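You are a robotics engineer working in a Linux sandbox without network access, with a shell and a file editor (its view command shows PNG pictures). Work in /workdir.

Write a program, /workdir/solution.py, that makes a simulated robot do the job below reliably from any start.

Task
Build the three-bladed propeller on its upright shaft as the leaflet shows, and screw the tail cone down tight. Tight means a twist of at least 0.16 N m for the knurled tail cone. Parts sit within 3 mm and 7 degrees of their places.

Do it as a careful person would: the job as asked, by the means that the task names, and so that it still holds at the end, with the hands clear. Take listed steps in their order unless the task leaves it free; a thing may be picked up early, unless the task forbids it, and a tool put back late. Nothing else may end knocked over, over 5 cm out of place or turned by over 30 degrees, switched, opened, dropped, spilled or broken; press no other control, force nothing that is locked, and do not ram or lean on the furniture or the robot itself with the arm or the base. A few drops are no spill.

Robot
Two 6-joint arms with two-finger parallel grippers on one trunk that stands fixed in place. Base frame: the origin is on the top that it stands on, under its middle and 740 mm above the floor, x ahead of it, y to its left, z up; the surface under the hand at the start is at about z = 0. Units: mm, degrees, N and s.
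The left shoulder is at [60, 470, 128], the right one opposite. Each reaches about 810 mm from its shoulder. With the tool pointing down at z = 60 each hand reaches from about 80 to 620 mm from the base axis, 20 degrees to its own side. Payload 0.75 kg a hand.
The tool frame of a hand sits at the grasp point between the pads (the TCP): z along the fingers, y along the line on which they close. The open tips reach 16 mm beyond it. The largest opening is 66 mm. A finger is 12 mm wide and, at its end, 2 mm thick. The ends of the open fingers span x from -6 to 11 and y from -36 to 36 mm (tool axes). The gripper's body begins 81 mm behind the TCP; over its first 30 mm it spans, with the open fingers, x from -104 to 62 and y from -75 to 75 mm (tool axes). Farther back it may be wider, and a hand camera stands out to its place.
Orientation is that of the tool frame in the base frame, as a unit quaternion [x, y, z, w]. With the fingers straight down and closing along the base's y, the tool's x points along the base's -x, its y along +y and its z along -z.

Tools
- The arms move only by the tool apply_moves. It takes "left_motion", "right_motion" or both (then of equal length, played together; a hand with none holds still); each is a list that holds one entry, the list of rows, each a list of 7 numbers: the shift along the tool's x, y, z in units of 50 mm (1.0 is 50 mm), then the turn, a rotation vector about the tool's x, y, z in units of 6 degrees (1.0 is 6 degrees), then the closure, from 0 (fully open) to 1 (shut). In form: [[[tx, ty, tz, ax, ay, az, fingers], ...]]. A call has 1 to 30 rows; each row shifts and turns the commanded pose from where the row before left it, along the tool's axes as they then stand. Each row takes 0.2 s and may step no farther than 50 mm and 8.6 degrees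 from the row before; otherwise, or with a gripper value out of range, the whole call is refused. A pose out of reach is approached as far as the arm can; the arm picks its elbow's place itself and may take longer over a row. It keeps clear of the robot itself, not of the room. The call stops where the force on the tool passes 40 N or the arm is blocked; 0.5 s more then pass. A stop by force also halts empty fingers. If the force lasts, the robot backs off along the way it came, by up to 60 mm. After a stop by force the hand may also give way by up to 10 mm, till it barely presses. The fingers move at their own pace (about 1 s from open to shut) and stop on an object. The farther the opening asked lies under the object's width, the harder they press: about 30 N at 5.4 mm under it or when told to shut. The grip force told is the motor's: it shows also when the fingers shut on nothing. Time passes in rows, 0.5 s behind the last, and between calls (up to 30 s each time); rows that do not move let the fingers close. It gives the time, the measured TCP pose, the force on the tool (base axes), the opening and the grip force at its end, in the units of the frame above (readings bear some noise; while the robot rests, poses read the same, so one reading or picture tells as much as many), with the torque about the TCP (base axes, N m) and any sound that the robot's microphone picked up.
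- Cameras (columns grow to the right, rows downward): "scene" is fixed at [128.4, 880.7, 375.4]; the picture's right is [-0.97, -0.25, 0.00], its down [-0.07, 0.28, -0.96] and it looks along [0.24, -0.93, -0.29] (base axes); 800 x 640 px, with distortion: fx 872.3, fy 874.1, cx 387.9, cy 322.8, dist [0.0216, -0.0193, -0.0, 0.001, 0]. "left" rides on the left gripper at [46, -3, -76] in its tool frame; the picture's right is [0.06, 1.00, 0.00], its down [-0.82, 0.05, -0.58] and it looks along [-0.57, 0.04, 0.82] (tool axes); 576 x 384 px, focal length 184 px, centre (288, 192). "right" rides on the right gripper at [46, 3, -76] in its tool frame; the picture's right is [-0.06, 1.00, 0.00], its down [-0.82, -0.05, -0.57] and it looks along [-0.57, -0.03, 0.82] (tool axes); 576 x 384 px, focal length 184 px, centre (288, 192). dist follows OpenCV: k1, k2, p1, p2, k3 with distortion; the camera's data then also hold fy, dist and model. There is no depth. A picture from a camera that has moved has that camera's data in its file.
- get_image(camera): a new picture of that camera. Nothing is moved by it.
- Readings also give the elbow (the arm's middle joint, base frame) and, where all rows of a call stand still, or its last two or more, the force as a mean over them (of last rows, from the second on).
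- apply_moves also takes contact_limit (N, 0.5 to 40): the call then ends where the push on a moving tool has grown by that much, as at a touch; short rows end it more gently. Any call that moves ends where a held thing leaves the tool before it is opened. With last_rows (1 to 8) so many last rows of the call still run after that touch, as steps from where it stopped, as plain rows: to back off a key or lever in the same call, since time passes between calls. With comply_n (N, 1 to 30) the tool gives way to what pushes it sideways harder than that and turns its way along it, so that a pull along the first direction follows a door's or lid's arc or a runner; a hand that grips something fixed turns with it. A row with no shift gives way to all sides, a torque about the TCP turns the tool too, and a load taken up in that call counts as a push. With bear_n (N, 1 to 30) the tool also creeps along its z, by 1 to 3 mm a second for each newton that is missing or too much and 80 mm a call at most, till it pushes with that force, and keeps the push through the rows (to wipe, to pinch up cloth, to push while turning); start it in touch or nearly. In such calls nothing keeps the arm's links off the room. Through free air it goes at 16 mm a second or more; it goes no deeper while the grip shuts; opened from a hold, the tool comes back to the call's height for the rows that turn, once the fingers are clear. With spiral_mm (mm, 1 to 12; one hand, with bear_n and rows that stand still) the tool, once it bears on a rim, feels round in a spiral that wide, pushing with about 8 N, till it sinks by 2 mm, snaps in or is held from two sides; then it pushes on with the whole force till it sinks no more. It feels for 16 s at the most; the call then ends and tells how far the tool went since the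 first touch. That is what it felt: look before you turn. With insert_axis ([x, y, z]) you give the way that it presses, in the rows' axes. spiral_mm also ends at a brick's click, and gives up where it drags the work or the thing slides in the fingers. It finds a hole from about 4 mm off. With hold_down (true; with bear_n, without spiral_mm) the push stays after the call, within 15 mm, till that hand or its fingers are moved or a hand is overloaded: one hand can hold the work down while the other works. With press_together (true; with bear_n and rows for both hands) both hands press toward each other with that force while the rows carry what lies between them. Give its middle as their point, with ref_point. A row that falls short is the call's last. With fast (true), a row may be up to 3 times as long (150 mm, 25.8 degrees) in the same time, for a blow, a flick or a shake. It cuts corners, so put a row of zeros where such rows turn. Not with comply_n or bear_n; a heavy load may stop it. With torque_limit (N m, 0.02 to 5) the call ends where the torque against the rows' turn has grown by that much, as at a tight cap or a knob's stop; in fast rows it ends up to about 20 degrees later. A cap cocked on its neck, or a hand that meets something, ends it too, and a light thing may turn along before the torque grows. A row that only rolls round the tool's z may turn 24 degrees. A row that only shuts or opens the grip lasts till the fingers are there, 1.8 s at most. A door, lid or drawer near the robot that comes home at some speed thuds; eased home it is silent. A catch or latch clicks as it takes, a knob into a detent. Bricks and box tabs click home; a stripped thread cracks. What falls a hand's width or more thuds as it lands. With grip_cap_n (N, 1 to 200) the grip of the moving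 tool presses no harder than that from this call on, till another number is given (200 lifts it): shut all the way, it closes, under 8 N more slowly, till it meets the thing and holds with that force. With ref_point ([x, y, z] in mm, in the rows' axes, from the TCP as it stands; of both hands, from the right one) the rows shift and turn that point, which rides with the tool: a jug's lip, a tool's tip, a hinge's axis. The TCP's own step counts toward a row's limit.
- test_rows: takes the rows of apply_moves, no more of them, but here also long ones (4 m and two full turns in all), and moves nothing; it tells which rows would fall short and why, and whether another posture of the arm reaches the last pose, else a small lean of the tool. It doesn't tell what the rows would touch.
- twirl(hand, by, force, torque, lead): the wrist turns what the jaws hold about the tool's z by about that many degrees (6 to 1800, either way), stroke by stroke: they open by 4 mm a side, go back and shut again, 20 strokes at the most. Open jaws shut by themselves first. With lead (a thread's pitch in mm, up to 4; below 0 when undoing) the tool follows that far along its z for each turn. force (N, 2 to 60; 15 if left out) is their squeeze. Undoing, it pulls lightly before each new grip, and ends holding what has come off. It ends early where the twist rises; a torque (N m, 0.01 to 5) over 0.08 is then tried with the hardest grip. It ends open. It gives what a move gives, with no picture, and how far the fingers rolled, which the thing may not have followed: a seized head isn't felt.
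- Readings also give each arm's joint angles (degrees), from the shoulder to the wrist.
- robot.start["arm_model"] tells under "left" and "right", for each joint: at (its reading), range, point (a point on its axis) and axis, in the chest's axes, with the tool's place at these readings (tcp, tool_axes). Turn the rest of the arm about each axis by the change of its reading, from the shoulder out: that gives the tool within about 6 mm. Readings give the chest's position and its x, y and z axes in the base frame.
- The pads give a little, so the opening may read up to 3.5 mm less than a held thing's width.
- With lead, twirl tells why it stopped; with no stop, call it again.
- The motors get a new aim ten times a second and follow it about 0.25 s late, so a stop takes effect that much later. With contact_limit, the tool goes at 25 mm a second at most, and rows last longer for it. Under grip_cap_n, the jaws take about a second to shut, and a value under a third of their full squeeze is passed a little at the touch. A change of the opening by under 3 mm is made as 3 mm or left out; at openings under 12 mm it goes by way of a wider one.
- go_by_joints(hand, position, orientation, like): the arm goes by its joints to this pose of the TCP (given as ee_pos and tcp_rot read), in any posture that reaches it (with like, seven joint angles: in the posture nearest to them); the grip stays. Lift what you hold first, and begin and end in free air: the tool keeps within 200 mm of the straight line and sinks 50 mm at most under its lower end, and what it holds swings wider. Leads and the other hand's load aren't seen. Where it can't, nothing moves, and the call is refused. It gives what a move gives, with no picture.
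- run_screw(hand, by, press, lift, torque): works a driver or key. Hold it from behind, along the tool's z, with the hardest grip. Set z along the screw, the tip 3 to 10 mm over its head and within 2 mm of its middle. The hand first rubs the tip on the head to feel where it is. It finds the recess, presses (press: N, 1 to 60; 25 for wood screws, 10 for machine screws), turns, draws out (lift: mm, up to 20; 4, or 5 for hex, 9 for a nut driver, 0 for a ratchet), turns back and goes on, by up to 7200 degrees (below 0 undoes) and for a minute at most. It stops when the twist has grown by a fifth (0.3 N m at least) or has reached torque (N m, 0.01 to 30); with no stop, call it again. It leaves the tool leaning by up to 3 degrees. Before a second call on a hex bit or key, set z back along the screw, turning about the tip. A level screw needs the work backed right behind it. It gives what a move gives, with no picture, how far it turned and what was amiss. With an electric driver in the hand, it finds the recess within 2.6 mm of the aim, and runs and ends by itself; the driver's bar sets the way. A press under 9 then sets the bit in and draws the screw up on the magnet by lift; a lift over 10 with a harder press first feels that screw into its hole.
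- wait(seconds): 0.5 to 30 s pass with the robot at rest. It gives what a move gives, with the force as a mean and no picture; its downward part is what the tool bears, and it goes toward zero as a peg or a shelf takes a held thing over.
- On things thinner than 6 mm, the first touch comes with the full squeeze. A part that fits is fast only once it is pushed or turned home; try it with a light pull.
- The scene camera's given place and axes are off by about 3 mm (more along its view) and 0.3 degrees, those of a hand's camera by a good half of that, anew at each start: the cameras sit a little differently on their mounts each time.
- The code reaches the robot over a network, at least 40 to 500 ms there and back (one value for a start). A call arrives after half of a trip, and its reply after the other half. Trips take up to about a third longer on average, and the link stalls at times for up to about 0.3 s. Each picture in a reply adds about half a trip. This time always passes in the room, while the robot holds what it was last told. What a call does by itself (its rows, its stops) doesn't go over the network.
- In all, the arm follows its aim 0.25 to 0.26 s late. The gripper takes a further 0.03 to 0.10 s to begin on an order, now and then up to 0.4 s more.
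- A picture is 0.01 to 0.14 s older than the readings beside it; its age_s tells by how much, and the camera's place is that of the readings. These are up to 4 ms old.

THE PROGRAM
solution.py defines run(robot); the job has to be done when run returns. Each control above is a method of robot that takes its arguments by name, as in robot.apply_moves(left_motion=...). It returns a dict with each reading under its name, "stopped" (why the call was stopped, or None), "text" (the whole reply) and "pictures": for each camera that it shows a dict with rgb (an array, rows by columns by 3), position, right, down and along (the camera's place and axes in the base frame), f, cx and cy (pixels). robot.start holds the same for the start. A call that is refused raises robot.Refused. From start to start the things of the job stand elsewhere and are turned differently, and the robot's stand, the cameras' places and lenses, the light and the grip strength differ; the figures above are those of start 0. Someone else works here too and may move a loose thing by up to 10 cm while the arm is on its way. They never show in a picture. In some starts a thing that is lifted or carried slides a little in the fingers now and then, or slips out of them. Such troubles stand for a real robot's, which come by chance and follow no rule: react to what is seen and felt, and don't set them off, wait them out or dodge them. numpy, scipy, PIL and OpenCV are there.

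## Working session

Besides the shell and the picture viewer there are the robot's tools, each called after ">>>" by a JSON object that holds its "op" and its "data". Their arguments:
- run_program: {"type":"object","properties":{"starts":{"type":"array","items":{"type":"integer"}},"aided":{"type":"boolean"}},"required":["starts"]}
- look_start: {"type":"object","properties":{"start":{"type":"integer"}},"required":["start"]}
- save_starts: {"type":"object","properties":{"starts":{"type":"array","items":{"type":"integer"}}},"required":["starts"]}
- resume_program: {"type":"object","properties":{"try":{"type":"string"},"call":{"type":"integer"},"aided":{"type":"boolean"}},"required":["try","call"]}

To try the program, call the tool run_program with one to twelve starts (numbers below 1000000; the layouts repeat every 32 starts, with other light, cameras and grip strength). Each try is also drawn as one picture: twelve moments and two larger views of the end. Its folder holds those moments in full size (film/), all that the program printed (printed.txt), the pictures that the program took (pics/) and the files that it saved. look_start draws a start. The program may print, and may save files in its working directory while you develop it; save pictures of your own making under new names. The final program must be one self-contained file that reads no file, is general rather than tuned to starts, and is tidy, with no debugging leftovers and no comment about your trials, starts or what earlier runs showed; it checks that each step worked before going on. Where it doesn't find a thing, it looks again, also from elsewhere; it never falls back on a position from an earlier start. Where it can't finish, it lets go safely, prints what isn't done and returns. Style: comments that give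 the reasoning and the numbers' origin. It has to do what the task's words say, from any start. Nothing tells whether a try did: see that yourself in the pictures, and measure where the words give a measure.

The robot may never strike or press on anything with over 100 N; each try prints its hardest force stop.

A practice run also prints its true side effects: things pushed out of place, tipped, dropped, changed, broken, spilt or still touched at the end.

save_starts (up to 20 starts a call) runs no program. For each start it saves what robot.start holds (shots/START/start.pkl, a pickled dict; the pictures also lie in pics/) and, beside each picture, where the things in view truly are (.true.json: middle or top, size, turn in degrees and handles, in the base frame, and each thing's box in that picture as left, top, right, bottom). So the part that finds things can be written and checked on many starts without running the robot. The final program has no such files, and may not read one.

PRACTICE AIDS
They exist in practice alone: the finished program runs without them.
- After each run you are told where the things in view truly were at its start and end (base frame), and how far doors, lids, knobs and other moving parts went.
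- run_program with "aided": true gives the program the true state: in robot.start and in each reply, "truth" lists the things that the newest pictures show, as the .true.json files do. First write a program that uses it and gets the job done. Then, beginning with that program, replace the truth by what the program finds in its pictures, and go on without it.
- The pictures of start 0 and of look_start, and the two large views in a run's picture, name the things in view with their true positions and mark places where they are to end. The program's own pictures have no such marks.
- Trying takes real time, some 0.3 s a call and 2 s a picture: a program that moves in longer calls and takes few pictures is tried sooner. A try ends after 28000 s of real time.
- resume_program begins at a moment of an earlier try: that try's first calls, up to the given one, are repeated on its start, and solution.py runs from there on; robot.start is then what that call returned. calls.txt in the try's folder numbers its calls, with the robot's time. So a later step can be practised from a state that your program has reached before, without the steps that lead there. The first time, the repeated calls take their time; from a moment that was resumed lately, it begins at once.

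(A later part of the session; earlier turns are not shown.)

```bash
cd /workdir && cat src/c_arm.py src/f_work.py
```

```text
# ---------------------------------------------------------------------------- the arms

# Link lengths and limits follow robot.start['arm_model']. The six joints are waist,
# shoulder, elbow, forearm roll, wrist pitch and wrist roll.
SHOULDERS = {'left': (60, 470, 128), 'right': (60, -470, 128)}
UPPER_ARM, FOREARM, HAND = (59.54, 0, 300.03), 300, 199.75
JOINT_AXES = (2, 1, 1, 2, 1, 2)
LEVERS = ((0, 0, 0), UPPER_ARM, (0, 0, FOREARM), (0, 0, 0), (0, 0, 0), (0, 0, HAND))
DOWN = turn(1, 180)  # fingers down, closing along y
# Friction keeps a moving joint this far behind its aim. The shoulder, which bears the
# most, lags three times as much when it lifts (negative way) as when it lowers.
LAG_FORWARD = np.array([.1, .4, .3, .25, .2, .15])
LAG_BACKWARD = np.array([.1, 1.4, .3, .25, .2, .15])
WIDEST = 33  # half the largest opening
TIP, TIP_MIDDLE = 16, 3.5  # the fingertips' z, and the x of their middle


def links(side, joints):
    """The frame of each joint and, last, of the tool."""
    frames, T = [], shift(*SHOULDERS[side])
    for axis, angle, lever in zip(JOINT_AXES, np.moveaxis(joints, -1, 0), LEVERS):
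        frames.append(T @ turn(axis, angle))
        T = frames[-1] @ shift(*lever)
    return np.array([*frames, T])


def tool_pose(side, joints):
    return links(side, joints)[-1]


def joints_for(side, T):
    """Elbow-up joint angles for a tool pose; the elbow is straight if it is out of reach."""
    x, y, z = np.moveaxis(T[..., :3, 3] - HAND * T[..., :3, 2] - SHOULDERS[side], -1, 0)
    upper, kink = np.hypot(*UPPER_ARM[::2]), np.arctan2(*UPPER_ARM[::2])
    waist, radius = np.arctan2(y, x) / DEG, np.hypot(x, y)
    cosine = (radius ** 2 + z ** 2 - upper ** 2 - FOREARM ** 2) / (2 * upper * FOREARM)
    bend = np.arccos(np.clip(cosine, -1, 1))
    lean = np.arctan2(radius, z) - np.arctan2(FOREARM * np.sin(bend),
                                              upper + FOREARM * np.cos(bend))
    W = turn(1, -(lean + bend) / DEG) @ turn(2, -waist) @ T
    return np.stack([waist * DEG, lean - kink, bend + kink,
                     np.arctan2(W[..., 1, 2], W[..., 0, 2]),
                     np.arccos(np.clip(W[..., 2, 2], -1, 1)),
                     np.arctan2(W[..., 2, 1], -W[..., 2, 0])], -1) / DEG


def joint_motions(side, joints, point=(0, 0, 0)):
    """The step of a tool point for a degree of each joint (columns), and the torque
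    (N m) that the arm's weight puts on each joint, with guessed masses."""
    frames = links(side, joints)
    pivots = frames[:6, ..., :3, 3]
    axes = np.array([frames[i, ..., :3, axis] for i, axis in enumerate(JOINT_AXES)])
    levers = (frames[-1] @ (*point, 1))[..., :3] - pivots
    motions = np.concatenate([np.cross(axes, levers) * DEG, axes], -1)
    torques = np.zeros(pivots.shape[:-1])
    for newtons, centre, last in ((8, pivots[1:3].mean(0), 1), (9, pivots[2:4].mean(0), 2),
                                  (10, (frames[-1] @ (-15, 0, -120, 1))[..., :3], 5)):
        moments = np.cross(centre - pivots, (0, 0, -newtons / 1000))
        torques[:last + 1] += (moments * axes).sum(-1)[:last + 1]
    return np.moveaxis(motions, 0, -1), np.moveaxis(torques, 0, -1)


def finger_solids(half):
    """The tapering end and the broad base of the finger on the +y side."""
    return [np.vstack([box((-1.5, 8.45), (half, half + 1.6), (TIP,)),
                       box((-18, 18), (half + 4.6, half + 21.6), (-30,))]),
            np.vstack([box((-20, 20), (half + 3.5, half + 23), (-30,)),
                       box((-29, 32), (half + 4, half + 27), (-48, -62))])]


def both(solids):
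    return [solid * (1, side, 1) for solid in solids for side in (1, -1)]


# Rail, hand camera, the housing opposite it and the wrist, each 4 mm larger than life.
BODY = [box((-29, 29), (-79, 79), (-109, -77)), box((0, 68), (-22, 22), (-109, -68)),
        box((-126, 0), (-30, 30), (-154, -94)), box((-49, 49), (-49, 49), (-240, -109))]


class Drift:
    """Learns how far an arm's true pose lies from the one it reads.

    A Gaussian process over the joints: a shift of the base, an offset and a sag under
    weight in each joint, and a small smooth rest. The spreads are those met in pictures.
    """
    PARAMETERS = spread(6, 6, 1.5, 1, 1, 1, 2, 1, 2.5, .01, .15, .2, .5, .4, .3)
    REST = spread(.7, .7, .7, .2, .2, .2)
    PLAY = spread(.3, .3, .3, .1, .1, .1)
    SCALE = np.array([20, 20, 20, 25, 25, 70])

    def __init__(self, side):
        self.side = side
        self.joints, self.features = np.zeros((0, 6)), np.zeros((0, 15))
        self.errors, self.noise, self.inverse = np.zeros(0), np.zeros((0, 0)), np.zeros((0, 0))

    def _features(self, joints):
        motions, torques = joint_motions(self.side, joints)
        base = np.broadcast_to(np.eye(6, 3), motions.shape[:-1] + (3,))
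        return np.concatenate([base, motions, motions * torques[..., None, :]], -1)

    def _near(self, joints):
        return np.exp(-length((joints[..., None, :] - self.joints) / self.SCALE) ** 2 / 2)

    def _kernel(self, joints, features):
        return (features @ self.PARAMETERS @ self.features.T
                + np.kron(self._near(joints), self.REST))

    def error(self, joints):
        """The step from the read pose to the true one."""
        weights = self.inverse @ self.errors
        return (self._features(joints) @ (self.PARAMETERS @ self.features.T @ weights)
                + self._near(joints) @ weights.reshape(-1, 6) @ self.REST)

    def doubt(self, joints):
        """The covariance of that step."""
        features = self._features(joints)
        kernel = self._kernel(joints[None], features)
        return (features @ self.PARAMETERS @ features.T + self.REST + self.PLAY
                - kernel @ self.inverse @ kernel.T)

    def learn(self, joints, error, covariance):
        self.joints = np.vstack([self.joints, joints])
        self.features = np.vstack([self.features, self._features(joints)])
        self.errors = np.r_[self.errors, error]
        self.noise = np.pad(self.noise, (0, 6))
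        self.noise[-6:, -6:] = covariance + self.PLAY
        self.inverse = np.linalg.inv(self._kernel(self.joints, self.features) + self.noise)


class Arm:
    """One arm with its gripper and camera. Poses given to it are true ones."""

    def __init__(self, robot, side):
        self.robot, self.side = robot, side
        self.note(robot.start)
        self.aim = self.read  # rows count from the last commanded pose
        self.closure, self.load = 0., None
        self.given_mount = invert(self.read) @ camera_pose(robot.start['pictures'][side])
        self.mount, self.gain = self.given_mount, np.ones(3)
        self.drift = Drift(side)
        self.trim = np.zeros(6)
        self.play = np.zeros(6)  # what the last picture showed beyond the drift
        self.barred = np.zeros((0, 6))  # postures that the robot has refused

    def note(self, reply):
        self.read = frame(Rotation.from_quat(reply[self.side + '_tcp_rot']).as_matrix(),
                          reply[self.side + '_ee_pos'])
        self.half = reply[self.side + '_grip_width'] / 2
        self.force = np.array(reply[self.side + '_wrist_force'])
        self.twist = -self.read[:3, 2] @ reply[self.side + '_torque']  # against tightening

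    @property
    def joints(self):
        return joints_for(self.side, self.read)

    @property
    def pose(self):
        return nudge(self.read, self.drift.error(self.joints) + self.play)

    @property
    def resting(self):
        """Whether something bears the hand. Friction reads as up to 30 N along the arm's
        reach, but as only 6 N along the way that the shoulder lowers it."""
        down = joint_motions(self.side, self.joints)[0][:3, 1]
        return -self.force @ down / length(down) > 9

    def joints_at(self, pose):
        """The joint readings at which the tool truly has this pose."""
        joints = joints_for(self.side, pose)
        for _ in range(2):
            joints = joints_for(self.side, nudge(pose, -self.drift.error(joints) - self.play))
        return joints

    def motion(self, rows):
        """Shifts and turns in tool axes, in the form and units that the robot takes."""
        return {self.side + '_motion': [
            [[float(v) for v in (*row[:3] / 50, *row[3:] / 6, self.closure)] for row in rows]]}

    def allowed(self, pose):
        """Asks whether the robot, which keeps clear of itself, would go 5 mm beyond this
        pose. If not, the posture is barred from then on."""
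        joints = self.joints_at(pose @ shift(z=5))
        aims = [self.aim, *tool_pose(self.side, np.linspace(self.joints, joints, 13)[1:])]
        rows = [gap(np.eye(4), invert(a) @ b) for a, b in zip(aims, aims[1:])]
        try:
            if 'short' not in self.robot.test_rows(**self.motion(rows))['text']:
                return True
        except self.robot.Refused:  # too long a way to be tested
            return True
        self.barred = np.vstack([self.barred, self.joints_at(pose)])
        return False

    def play_rows(self, rows, **limits):
        """Plays the rows; returns why the call stopped, if it did."""
        try:
            reply = self.robot.apply_moves(**self.motion(rows), **limits)
        except self.robot.Refused as refusal:
            self.aim = self.read
            raise Trouble(str(refusal)) from refusal
        self.note(reply)
        if reply['stopped']:
            self.aim = self.read
        return reply['stopped']

    def send(self, aims):
        """Plays the aims as rows of at most 50 mm and 8.6 degrees, 30 to a call."""
        rows = []
        for aim in aims:
            start, step = self.aim, gap(self.aim, aim)
            count = int(max(length(step[:3]) / 48, length(step[3:]) / 8.4)) + 1
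            for i in range(1, count + 1):
                row = invert(self.aim) @ nudge(start, step * i / count)
                self.aim = nudge(start, step * i / count)
                rows.append(gap(np.eye(4), row))
        for first in range(0, len(rows), 30):
            stopped = self.play_rows(rows[first:first + 30])
            if stopped:
                raise Trouble(stopped.split(';')[0])

    def drive(self, path, dwell=2, free=True):
        """Follows joint angles, aiming ahead by the lag; at rest it aims at the end,
        toward which the joints go on creeping. free says that nothing holds the hand back."""
        path = np.array(path)
        steps = np.diff(np.vstack([self.joints, path]), axis=0)
        if abs(steps).max() > 90:
            raise Trouble('the wrist is at the end of its range')
        way = np.clip(steps / .2, -1, 1)
        ahead = path + way * np.where(way > 0, LAG_FORWARD, LAG_BACKWARD)
        self.send(tool_pose(self.side, [*ahead, *[ahead[-1]] * dwell, path[-1]] + self.trim))
        short = gap(self.read, self.aim)
        free = free and length(self.force) < 14  # more may be a touch
        if free and (length(short[:2]) > 8 or abs(short[2]) > 19 or length(short[3:]) > 3):
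            # More than friction explains: the robot has cut the rows short to keep clear
            # of itself, and counts the next ones from where it is.
            self.aim = tool_pose(self.side, self.joints + self.trim)
        elif free:  # the hand's weight pulls each joint a little off its aim
            self.trim = np.clip(self.trim + .5 * (path[-1] - self.joints), -1, 1)

    def line(self, goal, pace=8, free=True):
        """Goes straight to a pose, at pace mm a row."""
        start = self.pose
        step = gap(start, goal)
        count = int(max(length(step[:3]) / pace, length(step[3:]) / 5)) + 1
        shares = np.arange(1, count + 1)[:, None] / count
        self.drive(self.joints_at(nudge(np.array([start] * count), shares * step)), free=free)

    def settle(self, goal, point=(0, 0, TIP), across=.6, height=1.5, rounds=8):
        """Works a tool point onto its place. The big joints slip in steps of 2 mm or so,
        so the light wrist, which turns a third of a degree for a mm, takes up the rest."""
        tolerance = np.array([across, across, height, 1.5, 1.5, .8])
        if (abs(gap(self.pose, goal, point)) > (5, 5, 6, 2.5, 2.5, 10)).any():
            self.line(goal, 5)
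        for _ in range(rounds):
            miss = gap(self.pose, goal, point) / tolerance
            if max(length(miss[:2]), abs(miss[2]), length(miss[3:5]), abs(miss[5])) < 1:
                return True
            if self.resting and miss[2] < 0:
                break
            motions = joint_motions(self.side, self.joints, point)[0] / tolerance[:, None]
            effort = np.diag([2, 1.5, 1.5, .2, .2, .1])
            change = np.linalg.solve(motions.T @ motions + effort ** 2, motions.T @ miss)
            self.drive([self.joints + change], dwell=3)
        return False

    def sink(self, degrees):
        """Aims the shoulder alone this much lower. The shaft's top is about level with
        the shoulder, so that goes straight down, and no other joint slips meanwhile."""
        aim = joints_for(self.side, self.aim)
        self.send(tool_pose(self.side, aim + np.outer((.5, 1, 1), (0, degrees, 0, 0, 0, 0))))

    def lift(self, height):
        """Goes up by the shoulder alone, which works at any reach."""
        start = self.joints
        by = height / joint_motions(self.side, start)[0][2, 1]
        self.drive(start + np.outer(np.linspace(0, by, int(height / 6) + 2)[1:], np.eye(6)[1]))

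    def wiggle(self):
        """Swings the fingertips round a small circle, twice. One degree is 3.5 mm, of
        which friction swallows half."""
        phase = np.linspace(0, 4 * np.pi, 21)
        swing = np.outer(np.sin(phase), np.eye(6)[3]) + np.outer(np.cos(phase), np.eye(6)[4])
        swing *= np.minimum(1, 2.5 * np.sin(phase / 4))[:, None]
        self.send(tool_pose(self.side, joints_for(self.side, self.aim) + swing))

    def feel_for_hole(self):
        """Presses straight down and lets the robot's own spiral search for the bore."""
        self.play_rows(np.zeros((3, 6)), bear_n=5, spiral_mm=5,
                       insert_axis=(-self.pose[2, :3]).tolist())
        self.aim = self.read

    def roll(self, to, pace=23, **limits):
        """Turns the last joint alone toward this angle, at pace degrees a row, in one call.
        Returns whether it was stopped."""
        by = np.clip(to - joints_for(self.side, self.aim)[5], -30 * pace, 30 * pace)
        count = min(int(abs(by) / pace) + 1, 30)
        self.aim = self.aim @ turn(2, by)
        return bool(self.play_rows(np.tile((0, 0, 0, 0, 0, by / count), (count, 1)), **limits))

    def ease(self):
        """Takes the strain off, so that the hand doesn't spring away when it lets go."""
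        self.send([tool_pose(self.side, self.joints + self.trim)])

    def grip(self, half):
        """Sets half the opening; 0 shuts with the full squeeze."""
        closure = float(np.clip(1 - half / WIDEST, 0, 1))
        if closure != self.closure:
            self.closure = closure
            self.send([self.aim] * 3)

    def picture(self):
        """A new picture; it also tells where the joints have crept to meanwhile."""
        picture = self.robot.get_image(camera=self.side)['pictures'][self.side]
        self.read = camera_pose(picture) @ invert(self.given_mount)
        return picture

    def calibrate(self, pictures):
        """Finds the camera's true place, which is up to 2 mm off, from the open fingers,
        and a first colour balance from their nearly neutral black."""
        corners = np.concatenate([p['rgb'][335:380, columns].reshape(-1, 3) for p in pictures
                                  for columns in (slice(10, 60), slice(-60, -10))])
        black = np.median(corners, 0) + 1.
        self.gain = black[1] / black * np.exp([.02, 0, -.08])
        fingers = Shape(both(finger_solids(self.half)[:1]), step=1,
                        keep=lambda p: p[:, 2] > -24)
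        targets = [Target(View(p, self.given_mount, self.gain), fingers, np.eye(4),
                          ('black', 'not black')) for p in pictures]
        about = self.given_mount[:3, 3]
        step, _, _ = fit(targets, about, spread(2, 2, 2, .11, .11, .11),
                         (5, 4, 2.5, 1.5, 1, .7, .7))
        self.mount = invert(nudge(np.eye(4), step, about)) @ self.given_mount

    def view(self, picture):
        """The picture at the pose that the drift predicts, with the fingers masked."""
        read = camera_pose(picture) @ invert(self.given_mount)
        joints = joints_for(self.side, read)
        tool = nudge(read, self.drift.error(joints))
        view = View(picture, tool @ self.mount, self.gain)
        view.read, view.joints = read, joints
        view.cover(both(finger_solids(self.half)), tool)
        return view

    def locate(self, view, landmarks):
        """Corrects the view's pose by the landmarks in it, and learns from that."""
        covariance = self.drift.doubt(view.joints)
        tool = nudge(view.read, self.drift.error(view.joints))
        view.pose = tool @ self.mount
        doubt = np.sqrt(np.trace(covariance[:3, :3])) + 3 * np.sqrt(np.trace(covariance[3:, 3:]))
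        blurs = [b for b in (12, 9, 6, 4) if b < doubt] + [2.5, 1.5, 1, .7]
        step = np.zeros(6)
        if len(blurs) > 4:  # only the big two-coloured outlines are safe from far off
            step = fit(landmarks[:2], tool[:3, 3], covariance, blurs[:-2])[0]
        prior = covariance + spread(.4, .4, .4, .1, .1, .1)
        rough = nudge(np.eye(4), step, tool[:3, 3])
        moved = [Target(view, t.shape, rough @ t.pose, t.sides,
                        [(shape, rough @ pose) for shape, pose in t.blockers])
                 for t in landmarks]
        step, share, information = fit(moved, tool[:3, 3], prior, blurs[-4:])
        self.play = np.zeros(6)
        if share < .4:
            return False
        true = invert(nudge(rough, step, tool[:3, 3])) @ tool
        view.pose = true @ self.mount
        noise = np.linalg.inv(information + spread(*[1 / 30] * 3, *[1 / 10] * 3))
        self.drift.learn(view.joints, gap(view.read, true), noise)
        self.play = gap(view.read, true) - self.drift.error(view.joints)
        return True


# ------------------------------------------------------------ taking and leaving parts

class Handler(Scout):
    """Picks parts up and sets them down."""

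    def pick(self, planner, arm):
        """Takes a loose part, in the way that is best after a closer look. Returns False
        if this arm turns out to have no way."""
        part, kind = planner.part, planner.part.kind
        self.make_way(arm)
        plan = planner.allowed_pick(arm)
        if plan is not None:
            arm.grip(WIDEST)
            views = self.look_around(arm, plan.goal @ shift(z=-BACK_OFF),
                                     3 if kind in ('toothed half', 'cone') else 1)
            self.sight(part, views)
            plan = planner.allowed_pick(arm)
        if plan is None:
            return False
        part.mishaps.append((arm, plan.goal))  # till the part is seen to come along
        self.close_in(plan, views)
        self.take_hold(arm, part)
        arm.line(shift(z=30) @ arm.pose, 6)
        self.gauge(arm)
        part.anchor = part.in_hand
        part.mishaps.clear()
        return True

    def close_in(self, plan, views):
        """Brings the open fingers round the part, watching it on the way."""
        arm, part, kind = plan.arm, plan.part, plan.part.kind
        spare = opening(self.bench, kind, plan.goal, self.bench.obstacles([part]))[1]
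        arm.grip(GRIPS[kind].half + spare)
        self.go(arm, plan.goal @ shift(z=-24))

        def miss():
            return abs(carry(invert(plan.goal) @ arm.pose, (0, 0, TIP)) - (0, 0, TIP))

        for close in (False, True, True):
            views.insert(0, self.look(arm))
            part.pose, _ = refine(views, kind, part.pose, spread(1, 1, .5, 1, 1, 2),
                                  (2, 1.3, 1, .7))
            pose, share = refine(views[:1], kind, part.pose, spread(.5, .5, .5, 1, 1, 1),
                                 (1.5, 1, .7))
            if merit(views[:1], kind, pose, share, self.bench.let_down) < CONVINCING[kind] - .1:
                raise Trouble(f'the {kind} has moved')
            if (miss() < (1.3, 2, 1.3)).all():
                break
            if not close and spare < SPARE:
                arm.settle(plan.goal @ shift(z=-14), across=1, height=3)
            if not close:
                arm.line(plan.goal @ shift(z=-1.5), 5)
            arm.settle(plan.goal, across=1, height=1, rounds=5)
        if (miss() > (4, spare + 1, 5.5)).any():
            raise Trouble(f'the fingers do not get round the {kind}')

    @staticmethod
    def take_hold(arm, part):
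        """Shuts the fingers, which centres the part between them."""
        ways, held = GRIPS[part.kind], invert(arm.pose) @ part.pose
        arm.grip(0)
        if abs(arm.half - ways.half) > 2.5:
            raise Trouble(f'the fingers missed the {part.kind}')
        if part.kind == 'vane':  # the pads also square the root up
            face = held[:3, abs(held[1, :3]).argmax()]
            held = nudge(held, np.r_[0, 0, 0, np.cross(face, (0, np.sign(face[1]), 0)) / DEG])
        part.in_hand = part.anchor = shift(y=-carry(held, ways.point)[1]) @ held
        arm.load = part

    @staticmethod
    def let_go(arm, spare=SPARE):
        part = arm.load
        arm.ease()
        part.pose = arm.pose @ part.in_hand
        part.in_hand = arm.load = None
        arm.grip(GRIPS[part.kind].half + spare)

    def rise(self, arm):
        """Goes up till the hand and its load are over all that stands near."""
        low = carry(arm.pose, [(0, 0, TIP)])
        if arm.load is not None:
            low = np.vstack([low, carry(arm.pose @ arm.load.in_hand, arm.load.shape.hull)])
        points = self.bench.obstacles()
        top = points[length((points - low[0])[:, :2]) < 70, 2].max(initial=BLOCK_TOP)
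        # The arm ends up to 10 mm short when it lifts.
        lift = min(top, 160) + 20 - low[:, 2].min()
        if lift > 5:
            arm.lift(lift)

    def set_down(self, arm, rest):
        """Lowers the held part till it touches, and leaves it there."""
        part = arm.load

        def goal():
            for _ in range(8):
                costs, places = rate_rest(self.bench, arm, part, rest, invert(part.in_hand)[None])
                pose = self.bench.let_down(part.kind, places[0]) @ invert(part.in_hand)
                if np.isfinite(costs[0]) and arm.allowed(pose):
                    return pose
            raise Trouble(f'no way to set the {part.kind} down')

        self.go(arm, shift(z=35) @ goal())
        self.gauge(arm)
        self.release_at(arm, goal())
        part.pose = shift(*gap(rest, part.pose)[:2]) @ rest

    def release_at(self, arm, goal):
        arm.line(shift(z=4) @ goal, 6)
        arm.line(shift(z=-2) @ goal, 2, free=False)
        self.let_go(arm)
        if abs(arm.pose[2, 1]) > .3:  # one finger is partly under the part
            arm.line(arm.pose @ shift(z=-20), 5)
        self.rise(arm)
        arm.grip(WIDEST)

    def put_aside(self, arm):
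        """Sets the held part down at a free spot, however askew it hangs in the fingers."""
        part = arm.load
        hands = np.array([turn(2, heading) @ turn(1, lean) @ DOWN
                          for heading in range(0, 360, 30) for lean in range(-60, 61, 20)])
        rests = np.array(resting_places(self.bench, part, hands @ part.in_hand))
        goals = rests @ invert(part.in_hand)
        # The fingertips may reach lower than the part does, which then drops that far.
        drops = np.maximum(3 - self.bench.headroom(goals, WIDEST), 0)
        goals[:, 2, 3] += drops
        costs = (self.rate_lookouts(arm, shift(z=35) @ goals) + drops / 3
                 + self.bench.strain(arm, arm.joints_at(goals))
                 + angle_between(rests[:, :3, 2], UP) / 15)
        self.go(arm, shift(z=35) @ goals[costs.argmin()])
        self.release_at(arm, goals[costs.argmin()])

    def withdraw(self, arm):
        """Frees a hand from a step that failed."""
        part = arm.load
        arm.ease()
        if part is not None and (part.fitted or arm.half < 1.5):
            part.in_hand = arm.load = None
        if arm.load is None:
            arm.grip(max(arm.half, WIDEST * (1 - arm.closure)) + SPARE * (arm.closure == 1))
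        self.rise(arm)
        if arm.load is not None:
            self.put_aside(arm)
```

```bash
cd /workdir && cat src/e_job.py src/d_plan.py
```

```text
# ------------------------------------------------------------------- moving and seeing

# Tool places (x, distance from the middle line, pitch) from which the camera covers the
# table in three strips; it sees little more than 30 degrees fore and aft.
SURVEY = np.array([(420, 270, -10), (420, 80, -10), (330, 70, 0), (250, 60, 20),
                   (290, 220, 28), (360, 270, 5)])
# Added to those in turn while a part stays missing, to look behind things and farther out.
OTHER_SURVEYS = ((0, 0, 0), (20, 70, 8), (-40, 25, 5), (30, 160, 0))
SURVEY_HEIGHT = 200
PARKED = (444, 402, 230)
STOCK = {'bearing': 1, 'washer': 1, 'dowelled half': 1, 'vane': 3, 'toothed half': 1,
         'cone': 1}  # in the leaflet's order


class Scout:
    """Moves the hands about the table and keeps track of what lies on it."""

    def __init__(self, robot):
        self.bench = Bench()
        self.arms = [Arm(robot, side) for side in SHOULDERS]
        self.disproved = []  # kinds and places at which a close look found nothing
        self.stray_limit = 1000  # square mm; see Bench.stray_area

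    def travel(self, arm, joints):
        """Goes to these joint angles by the lowest arc that keeps clear of everything."""
        points = self.bench.obstacles()
        start, load, best = arm.joints, arm.load, None
        if load is not None:
            bounds = box(*zip(load.shape.hull.min(0), load.shape.hull.max(0)))
            load_planes = planes_of(carry(load.in_hand, bounds))
        for lift, fold in ((0, 0), (4, 0), (8, 0), (12, 3), (18, 6), (24, 12), (32, 20)):
            t = np.linspace(0, 1, 21)[:, None]
            arc = np.minimum(1, 5 * np.minimum(t, 1 - t)) * (0, -lift, fold, 0, 0, 0)
            path = start + t * (joints - start) + arc
            poses = nudge(tool_pose(arm.side, path), arm.drift.error(path))
            room = self.bench.room(poses, arm.half, points)
            if load is not None:
                corners = carry(poses @ load.in_hand, load.shape.hull)
                room = np.minimum.reduce([
                    room, (corners[..., 2] - self.bench.ground(corners)).min(1),
                    self.bench.before_leaflet(corners).min(1),
                    [(carry(invert(T), points) @ load_planes[:, :3].T
                      + load_planes[:, 3]).max(1).min() for T in poses]])
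            # The arm sags and lags by over a centimetre on its way, less near the ends.
            away = np.minimum(*(length(poses[:, :3, 3] - poses[end, :3, 3]) for end in (0, -1)))
            spare = (room - np.minimum(20, min(room[0], room[-1], 10) - 1 + away / 4)).min()
            if best is None or spare > best[0]:
                best = spare, path, poses
            if spare >= 0:
                break
        _, path, poses = best
        steps = np.array([gap(a, b) for a, b in zip(poses, poses[1:])])
        rows = np.r_[0, np.maximum(length(steps[:, :3]) / 30, length(steps[:, 3:]) / 7).cumsum()]
        at = np.linspace(0, rows[-1], int(rows[-1]) + 2)[1:]
        arm.play = np.zeros(6)
        arm.drive(np.array([np.interp(at, rows, q) for q in path.T]).T)

    def go(self, arm, pose):
        self.travel(arm, arm.joints_at(pose))

    def park(self, arm):
        x, y, z = PARKED
        place = shift(x, y * np.sign(SHOULDERS[arm.side][1]), z)
        if length(arm.read[:3, 3] - place[:3, 3]) > 30:
            self.travel(arm, joints_for(arm.side, place @ DOWN))

    def make_way(self, arm):
        """Only one hand is over the table at a time."""
        for other in self.arms:
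            if other is not arm:
                self.park(other)

    def sweep(self, arm, take, offset):
        """Takes pictures of the arm's half of the table."""
        pictures = []
        self.make_way(arm)
        if arm.load is None:
            arm.grip(WIDEST)
        for x, y, pitch in SURVEY + offset:
            place = shift(x, y * np.sign(SHOULDERS[arm.side][1]), SURVEY_HEIGHT)
            self.travel(arm, joints_for(arm.side, place @ DOWN @ turn(1, pitch)))
            pictures.append(take(arm))
        return pictures

    def first_survey(self):
        """Calibrates both cameras and finds the board, the leaflet and the parts."""
        for offset in OTHER_SURVEYS:
            pictures = {arm: self.sweep(arm, Arm.picture, offset) for arm in self.arms}
            for arm in self.arms:
                arm.calibrate(pictures[arm])
            if self.bench.find_board([arm.view(p) for arm in self.arms for p in pictures[arm]]):
                break
        else:
            raise Trouble('the blue block is not to be seen')
        self.bench.sill = self.bench.board[1, 3] - SILL
        views = []
        for arm in self.arms:
            self.balance(arm, pictures[arm])
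            own = [arm.view(p) for p in pictures[arm]]
            # The views nearest the block go first, while the drift is still unknown.
            for view in sorted(own, key=lambda v: length(v.eye - self.bench.board[:3, 3])):
                arm.locate(view, self.bench.landmarks(view))
            views += own
        self.bench.find_leaflet(views)
        for view in views:
            self.bench.cover_leaflet(view)
        self.take_stock(views)

    def balance(self, arm, pictures):
        """Sets the camera's colour balance by the board's wood."""
        grid = np.stack(np.mgrid[-80:130:6, -250:250:6, BOARD_TOP:BOARD_TOP + 1], -1)
        points = carry(self.bench.board, grid.reshape(-1, 3))
        wood = []
        for view in map(arm.view, pictures):
            pixels = sample(view.raw, view.project(points))[view.shows(points)]
            wood.append(pixels[pixels.max(1) < 250] + 1.)
        wood = np.concatenate(wood)
        arm.gain = np.exp((.17, 0, -.3) - np.median(np.log(wood / wood[:, 1:2]), 0))

    def survey(self, number):
        """Finds the loose parts anew, from other places for each number."""
        offset = OTHER_SURVEYS[number % len(OTHER_SURVEYS)]
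        arms = sorted(self.arms, key=lambda arm: abs(arm.read[1, 3]))  # the nearer one first
        self.take_stock([view for arm in arms for view in self.sweep(arm, self.look, offset)])

    def spots(self, views, colour):
        """Places where several square centimetres have a part's colour, largest first."""
        found = []
        for view in views:
            mask = np.uint8(view.colour(colour) > .5) & view.free
            if colour == 'brass':  # sheen would cut a blade in two
                mask = cv2.morphologyEx(mask, cv2.MORPH_CLOSE, np.ones((9, 9), np.uint8))
            mask = cv2.morphologyEx(mask, cv2.MORPH_OPEN, np.ones((4, 4), np.uint8))
            _, _, stats, centres = cv2.connectedComponentsWithStats(mask)
            for pixels, centre in zip(stats[1:, cv2.CC_STAT_AREA], centres[1:]):
                spot = view.on_level(centre, self.bench.ground(view.on_level(centre, 20)) + 12)
                area = pixels * (view.depth(spot) / view.focal) ** 2
                on_robot = length((ROBOT_POINTS - spot)[:, :2]).min() < 20 or spot[0] < 50
                if (100 < area < 6000 and length(spot - view.eye) < 420 and not on_robot
                        and self.bench.before_leaflet(spot) > 0):
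                    found.append((area, spot))
        spots = []
        for _, spot in sorted(found, key=lambda f: -f[0]):
            if all(length(spot - other) > 25 for other in spots):
                spots.append(spot)
        return spots

    def take_stock(self, views):
        """Tells the loose parts apart and shares the places out among them."""
        before, parts = self.bench.parts, self.bench.stack
        wanted = [k for k in STOCK if sum(p.kind == k for p in parts) < STOCK[k]]
        for view in views:
            view.cover(STEELWORK.solids, self.bench.board)
            for part in parts:
                view.cover(part.shape.solids, part.pose, 3)
        guesses = []
        for colour in dict.fromkeys(COLOURS[kind] for kind in wanted):
            for spot in self.spots(views, colour)[:10]:
                around = spot + box((-25, 0, 25), (-25, 0, 25), (0,))
                near = sorted((v for v in views if v.shows(around).sum() > 3),
                              key=lambda v: length(spot - v.eye) / v.shows(around).mean() ** 2)
                for kind in wanted:
                    if near and COLOURS[kind] == colour:
                        score, pose = recognise(near[:3], kind, spot, self.bench.let_down)
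                        guess = Part(kind, pose, score)
                        guess.score -= .2 * sum(k == kind and length(at - guess.middle) < 25
                                                for k, at in self.disproved)
                        guesses.append(guess)
        for guess in sorted(guesses, key=lambda g: -g.score):
            if (sum(p.kind == guess.kind for p in parts) < STOCK[guess.kind]
                    and guess.score > CONVINCING[guess.kind] - .2
                    and all(length(p.middle - guess.middle) > 26 for p in parts)):
                guess.mishaps = [mishap for p in before for mishap in p.mishaps
                                 if p.kind == guess.kind and length(p.middle - guess.middle) < 25]
                parts.append(guess)
        self.bench.parts = parts

    def look(self, arm):
        """A picture that also corrects the hand's pose."""
        view = arm.view(arm.picture())
        free, tool = view.free, view.pose @ invert(arm.mount)
        for part in self.bench.parts:
            if part.in_hand is None or part is arm.load:
                view.cover(part.shape.solids,
                           part.pose if part.in_hand is None else tool @ part.in_hand, 3)
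        self.bench.cover_leaflet(view)
        if self.bench.stray_area(view) > self.stray_limit:
            self.seek_board(arm)
            raise Trouble('the board is not where it was')
        arm.locate(view, self.bench.landmarks(view))
        view.free = free
        self.bench.cover_leaflet(view)
        return view

    def seek_board(self, arm):
        """Goes straight up, as the shaft may now be anywhere, and looks for the block."""
        before = self.bench.board
        if arm.pose[2, 3] < SURVEY_HEIGHT - 10:
            arm.line(shift(z=SURVEY_HEIGHT - arm.pose[2, 3]) @ arm.pose, 10)
        self.bench.follow_board([arm.view(p) for p in self.sweep(arm, Arm.picture, 0)])
        if length(gap(before, self.bench.board)) < 5:  # something else has those colours
            self.stray_limit *= 2

    def rate_lookouts(self, arm, poses):
        room = self.bench.room(poses, arm.half, self.bench.obstacles())
        return self.bench.strain(arm, arm.joints_at(poses)) + tightness(room - 12)

    def look_around(self, arm, pose, count=1):
        """Views from the pose and from count places beside it. Those tell depth, and the
        lower ones look in at 40 degrees, from where the hub's teeth show."""
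        offsets = ((75, 0, 5), (0, 100, -5), (0, -100, -5), (0, 70, -40), (0, -70, -40))
        asides = np.array([pose @ shift(*offset) for offset in offsets])
        costs = self.rate_lookouts(arm, asides) + (0, 0, 0, 5, 5)
        views = []
        for place in [asides[i] for i in costs.argsort()[:count] if costs[i] < np.inf] + [pose]:
            self.go(arm, place)
            views.insert(0, self.look(arm))
        return views

    def look_at(self, point, count):
        """Close views of a point, by the arm that gets there with the most ease."""
        ways = list(itertools.product(range(0, 360, 30), (0, 20, 40), (55, 90, 140)))
        poses = np.array([shift(*point) @ turn(2, heading) @ turn(1, -lean) @ DOWN
                          @ shift(z=-distance) for heading, lean, distance in ways])
        costs = np.array([self.rate_lookouts(arm, poses)
                          + length(arm.joints_at(poses) - arm.joints) / 80
                          + length(arm.pose[:3, 3] - point) / 100 for arm in self.arms])
        costs += [lean / 30 + distance / 25 for _, lean, distance in ways]
        if not np.isfinite(costs.min()):
            raise Trouble('a part lies where no hand gets near it')
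        which, way = np.unravel_index(costs.argmin(), costs.shape)
        self.make_way(self.arms[which])
        self.arms[which].grip(WIDEST)
        return self.look_around(self.arms[which], poses[way], count)

    def sight(self, part, views):
        """Measures anew how a loose part lies."""
        kind = part.kind

        def fitted(step):
            pose, share = refine(views, kind, shift(*step) @ part.pose, spread(2, 2, 2, 6, 6, 6))
            return merit(views, kind, pose, share, self.bench.let_down), pose

        # A cone that mirrors the table can escape the stencils.
        steps = (-8, 0, 8) if kind == 'cone' else (0,)
        score, pose = best_of([*map(fitted, box(steps, steps, (0,))),
                               recognise(views, kind, part.middle, self.bench.let_down)])
        if score < CONVINCING[kind]:
            self.disproved.append((kind, part.middle))
            raise Trouble(f'the {kind} is not where it was')
        if kind == 'cone' and angle_between(pose[:3, 2], UP) < 10:
            # From above it barely shows, so it helps to know that it stands flat.
            pose, _ = refine(views, kind, self.bench.let_down(kind, shift(*pose[:3, 3])),
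                             spread(2, 2, .3, .3, .3, .1))
        part.pose, part.score = pose, score

    def gauge(self, arm, pressed=False):
        """Measures how the held part sits in the fingers, where it may slide and pivot."""
        part, view = arm.load, self.look(arm)
        if arm.half < GRIPS[part.kind].half - 3:
            raise Trouble(f'the {part.kind} has slipped')
        least = .6 * min(part.score, CONVINCING[part.kind])
        pose, view.pose = view.pose, arm.mount
        blockers = [(STEELWORK, arm.mount @ invert(pose) @ self.bench.board)]
        part.in_hand, part.score, part.anchor = find_in_hand(
            view, part.kind, part.anchor, GRIPS[part.kind].point, arm.pose[2, :3], pressed,
            blockers)
        view.pose = pose
        # No slide or pivot explains the picture, and it isn't that the shaft hides the part.
        if part.score < least and not (pressed or part.fitted):
            raise Trouble(f'the {part.kind} hangs askew in the fingers')
        return view


# ---------------------------------------------------------------------------- planning

class Grips:
    """The ways to hold one kind of part, as tool poses in its axes.

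    The fingertips reach one of the depths beyond the point at height z on the part's
    axis; the shallower ones hold less well. The hand spins about that axis, tilts about
    the closing line and may come from another side. half is half the width held. A part
    that the pads straighten as they shut can be approached askew by one of the slants.
    """

    def __init__(self, half, z, depths, spins, tilts, symmetries, sides=(0,), slants=(0,),
                 axis=TIP_MIDDLE):
        ways = list(itertools.product(depths, spins, tilts, sides))
        self.half, self.point, self.symmetries = half, (0, 0, z), symmetries
        self.poses = np.array([shift(z=z) @ turn(0, side) @ turn(2, spin) @ turn(1, tilt) @ DOWN
                               @ shift(-TIP_MIDDLE if tilt else -axis, 0, depth - TIP)
                               for depth, spin, tilt, side in ways])
        self.costs = np.array([.8 * (depths[0] - depth) for depth, *_ in ways])
        self.approaches = np.concatenate([symmetries @ turn(0, slant) for slant in slants])
        self.approach_costs = np.repeat((np.array(slants) / 11) ** 2, len(symmetries))


ROUND, THIRDS = turn(2, np.arange(0, 360, 10)), turn(2, (0, 120, 240))
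GRIPS = {
    'bearing': Grips(10.9, 18, (7, 3), (0,), range(-110, 111, 10), ROUND),
    'washer': Grips(16, 2, (6.5, 4, 1.5), (0,), range(-40, 41, 10), ROUND),
    'dowelled half': Grips(26, 7, (4.5,), range(0, 120, 10), range(-30, 31, 10), THIRDS),
    # Deeper fingers would land on the hub beside the root. From the side, the root can
    # only be taken to a better place.
    'vane': Grips(8, 0, (1.4, -2.2), (0, 180), range(-30, 31, 10), turn(0, (0, 180)),
                  sides=(0, 90), slants=(0, -12, 12, -24, 24)),
    # The fingers have to come down between the blades.
    'toothed half': Grips(26, 10, (6,), (2, 62), range(-30, 31, 10), THIRDS),
    # The cone is screwed on about the tool's z, so its axis has to lie there.
    'cone': Grips(16, 8.5, (6, 2.5), (0,), range(-130, 131, 10), ROUND, axis=.5),
}
# How parts rest on a flat top when they don't stand.
LYING = {'vane': turn(1, 9) @ turn(0, -16), 'bearing': turn(1, 103), 'cone': turn(1, 106)}
SPARE, NARROW = 6.5, 3  # the gap between an open finger and the part; where room is short
BACK_OFF = 45  # the hand pauses this far before a part, which its camera then sees well
DETOUR = 5  # the cost of setting a part down and taking it anew


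def tightness(room):
    """The cost of having only this much room (mm) around the hand. The soft arm gives way
    to what it brushes, so that is left as a last resort."""
    return np.where(room > -2, 6 * ramp(room, 8, 1) ** 2 + 24 * ramp(room, 1, -2), np.inf)


def opening(bench, kind, pose, points):
    """The cost of getting the fingers round a part between these points, and the gap
    that they should leave on either side of it."""
    options = []
    for spare, cost in ((SPARE, 0), (NARROW, 2)):
        if not options or options[0][0] > cost:
            room = bench.elbowroom(pose, GRIPS[kind].half + spare, points)
            options.append((cost + tightness(room), spare))
    return min(options)


def rate(bench, arm, part, places, grips=None, rise=0, extras=0, seated=False):
    """For each grip, the least cost of holding the part at one of the places, and that
    place. rise is how far the part has to come down to it; without, it is picked there."""
    ways = GRIPS[part.kind]
    grips = ways.poses if grips is None else grips
    poses = places[None] @ grips[:, None]
    lean = angle_between(poses[..., :3, 2], -UP)
    costs = np.where(lean < 62, (lean / 33) ** 2 + extras, np.inf)
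    some = poses[np.isfinite(costs)]
    joints = arm.joints_at(some)
    away = arm.joints_at(shift(z=rise) @ some if rise else some @ shift(z=-BACK_OFF))
    strain = np.maximum(bench.strain(arm, joints), bench.strain(arm, away))
    strain[abs(joints - away).max(-1) > 40] = np.inf  # the wrist would flip on the way
    winding = abs(joints[:, 5] - arm.joints[5]) / 400  # tips the scales between equals
    costs[np.isfinite(costs)] += (strain + winding
                                  + tightness(bench.headroom(some, ways.half + SPARE)))
    points = bench.obstacles(but=[part, *(bench.stack if seated else ())])
    points = points[length(points - places[0, :3, 3]) < 260]
    best, chosen = np.full(len(grips), np.inf), np.zeros(len(grips), int)
    for i, row in enumerate(costs):
        for j in np.argsort(row):
            if row[j] >= best[i]:
                break
            cost = row[j] + opening(bench, part.kind, poses[i, j], points)[0]
            if cost < best[i]:
                best[i], chosen[i] = cost, j
    return best, places[chosen]


def rate_seats(bench, arm, part, seats, grips=None):
    ways = GRIPS[part.kind]
    places = np.concatenate([seat @ ways.symmetries for seat in seats])
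    rise = SHAFT_TOP + 12 - seats[0][2, 3]
    costs, places = rate(bench, arm, part, places, grips, rise, seated=True)
    if part.kind == 'cone':
        grips = ways.poses if grips is None else grips
        costs[angle_between(grips[:, :3, 2], -UP) > 9] = np.inf
    return costs, places


def rate_rest(bench, arm, part, rest, grips=None):
    """Rates setting the part down at a resting pose. Let go within 25 degrees of
    upright, the cone and the bearing right themselves: they topple only beyond 48. A
    vane that is let go on the edge of its blade falls flat."""
    symmetries = GRIPS[part.kind].symmetries
    axis, leans = 1, (0,)
    if part.kind in ('cone', 'bearing') and rest[2, 2] > .99:
        leans = (0, -8, 8, -16, 16, -24, 24)
    elif part.kind == 'vane':
        axis, leans = 0, (0, -20, 20, -40)
    places = np.concatenate([shift(z=16 * abs(np.sin(lean * DEG))) @ rest @ symmetries
                             @ turn(axis, lean) for lean in leans])
    extras = np.repeat((np.array(leans) / 14) ** 2, len(symmetries))
    return rate(bench, arm, part, places, grips, 40, extras)


def free_spots(bench, part):
    """Two free spots that both arms reach, and one that is handy for each arm. Near the
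    block they are best, as the camera finds its landmarks there."""
    grid = np.stack(np.mgrid[110:480:10, -300:301:10, 0:1], -1).reshape(-1, 3).astype(float)
    radius = 50 if part.kind == 'vane' else 32
    under = bench.ground(grid[:, None] + lathe([(radius, 0)], 12))
    room = np.minimum(KDTree(bench.obstacles([part], rims=False)[:, :2]).query(grid[:, :2])[0],
                      bench.before_leaflet(grid) - 60) - radius
    room[(np.ptp(under, axis=1) > 0) | (under[:, 0] > BOARD_TOP) | (room < 4)
         | (abs(grid[:, 1] - bench.board[1, 3]) > BOARD_Y[1])] = -np.inf
    reaches = [length((grid - at)[:, :2]) for at in SHOULDERS.values()]
    shared = np.maximum(np.max(reaches, 0) - 520, 0)
    remote = np.maximum(length(grid - bench.board[:3, 3]) - 140, 0)
    spots = []
    for stretch in (shared, shared, *(abs(reach - 430) for reach in reaches)):
        worth = np.minimum(room, 35) - stretch / 3 - remote / 4
        if np.isfinite(worth.max()):
            spots.append(grid[worth.argmax()])
            room[length(grid - spots[-1]) < 60] = -np.inf
    if not spots:
        raise Trouble(f'there is no room to set the {part.kind} down')
    return spots


def resting_places(bench, part, attitudes=None):
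    """Poses in which the part can be left; by default those in which it lies still."""
    if attitudes is None:
        attitudes = [np.eye(4)] * (part.kind != 'vane')
        if 'half' in part.kind:
            attitudes = turn(2, (0, 30, 60, 90))
        elif part.kind in LYING:
            attitudes += [turn(2, heading) @ LYING[part.kind] for heading in range(0, 360, 30)]
    return [bench.let_down(part.kind, shift(*spot - carry(A, part.shape.middle)) @ A)
            for spot in free_spots(bench, part) for A in attitudes]


class Plan:
    """An arm takes a part with a grip, which is the tool's pose in the part's axes."""

    def __init__(self, cost, arm, part, grip):
        self.cost, self.arm, self.part, self.grip = cost, arm, part, grip

    @property
    def goal(self):
        return self.part.pose @ self.grip


class Planner:
    """Finds the cheapest way of a part to a seat. Where no one grip does it all, the part
    is handed to the other arm, turned or stood up by way of one or two rests."""

    def __init__(self, bench, arms, part, seats):
        self.bench, self.arms, self.part, self.seats = bench, arms, part, seats
        self.ways = GRIPS[part.kind]
        self.seating = np.array([rate_seats(bench, arm, part, seats)[0] for arm in arms])

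    def picking(self, pose):
        """Per arm and grip: the cost of picking the part up, and the tool's pose for it."""
        costs, places = zip(*(rate(self.bench, arm, self.part, pose @ self.ways.approaches,
                                   extras=self.ways.approach_costs) for arm in self.arms))
        return np.array(costs) + self.ways.costs, np.array(places) @ self.ways.poses

    def detours(self):
        """The rests, the cost from each on, and per rest, arm and grip the cost by way of it."""
        rests = resting_places(self.bench, self.part)
        picks = np.array([self.picking(rest)[0] for rest in rests])
        puts = DETOUR + np.array([[rate_rest(self.bench, arm, self.part, rest)[0]
                                   for arm in self.arms] for rest in rests])
        onward = (picks + self.seating).min((1, 2))
        onward = np.minimum(onward, (picks + (puts + onward[:, None, None]).min(0)).min((1, 2)))
        return rests, onward, puts + onward[:, None, None]

    def pick(self, arms):
        """The best way for one of these arms to take the part from where it lies."""
        first, goals = self.picking(self.part.pose)
        first[[arm not in arms for arm in self.arms]] = np.inf
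        for arm, goal in self.part.mishaps:  # a way like one that has failed costs more
            which = self.arms.index(arm)
            apart = length(goals[which, :, :3, 1:3] - goal[:3, 1:3]).sum(1)
            first[which] += 4 * np.exp(-(apart / .4) ** 2)
        totals = first + self.seating
        if totals.min() > DETOUR + 2 and np.isfinite(first.min()):
            totals = np.minimum(totals, first + self.detours[2].min(0))
        which, grip = np.unravel_index(totals.argmin(), totals.shape)
        return Plan(totals.min(), self.arms[which], self.part,
                    invert(self.part.pose) @ goals[which, grip])

    def allowed_pick(self, arm):
        """The arm's best way that the robot allows, or None."""
        for _ in range(12):
            plan = self.pick([arm])
            if not np.isfinite(plan.cost):
                break
            if arm.allowed(plan.goal):
                return plan
        return None

    def rest(self, arm):
        """Where the arm should leave the part that it holds; None if it can seat it."""
        grip = invert(self.part.in_hand)[None]
        seating = rate_seats(self.bench, arm, self.part, self.seats, grip)[0][0]
        if seating < DETOUR + 4:
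            return None
        rests, onward, _ = self.detours
        costs = DETOUR + np.minimum(onward, 100) + [
            rate_rest(self.bench, arm, self.part, rest, grip)[0][0] for rest in rests]
        if seating <= costs.min() + 3 and np.isfinite(seating):
            return None
        if not np.isfinite(costs.min()):
            raise Trouble(f'no way to set the {self.part.kind} down')
        return rests[costs.argmin()]
```

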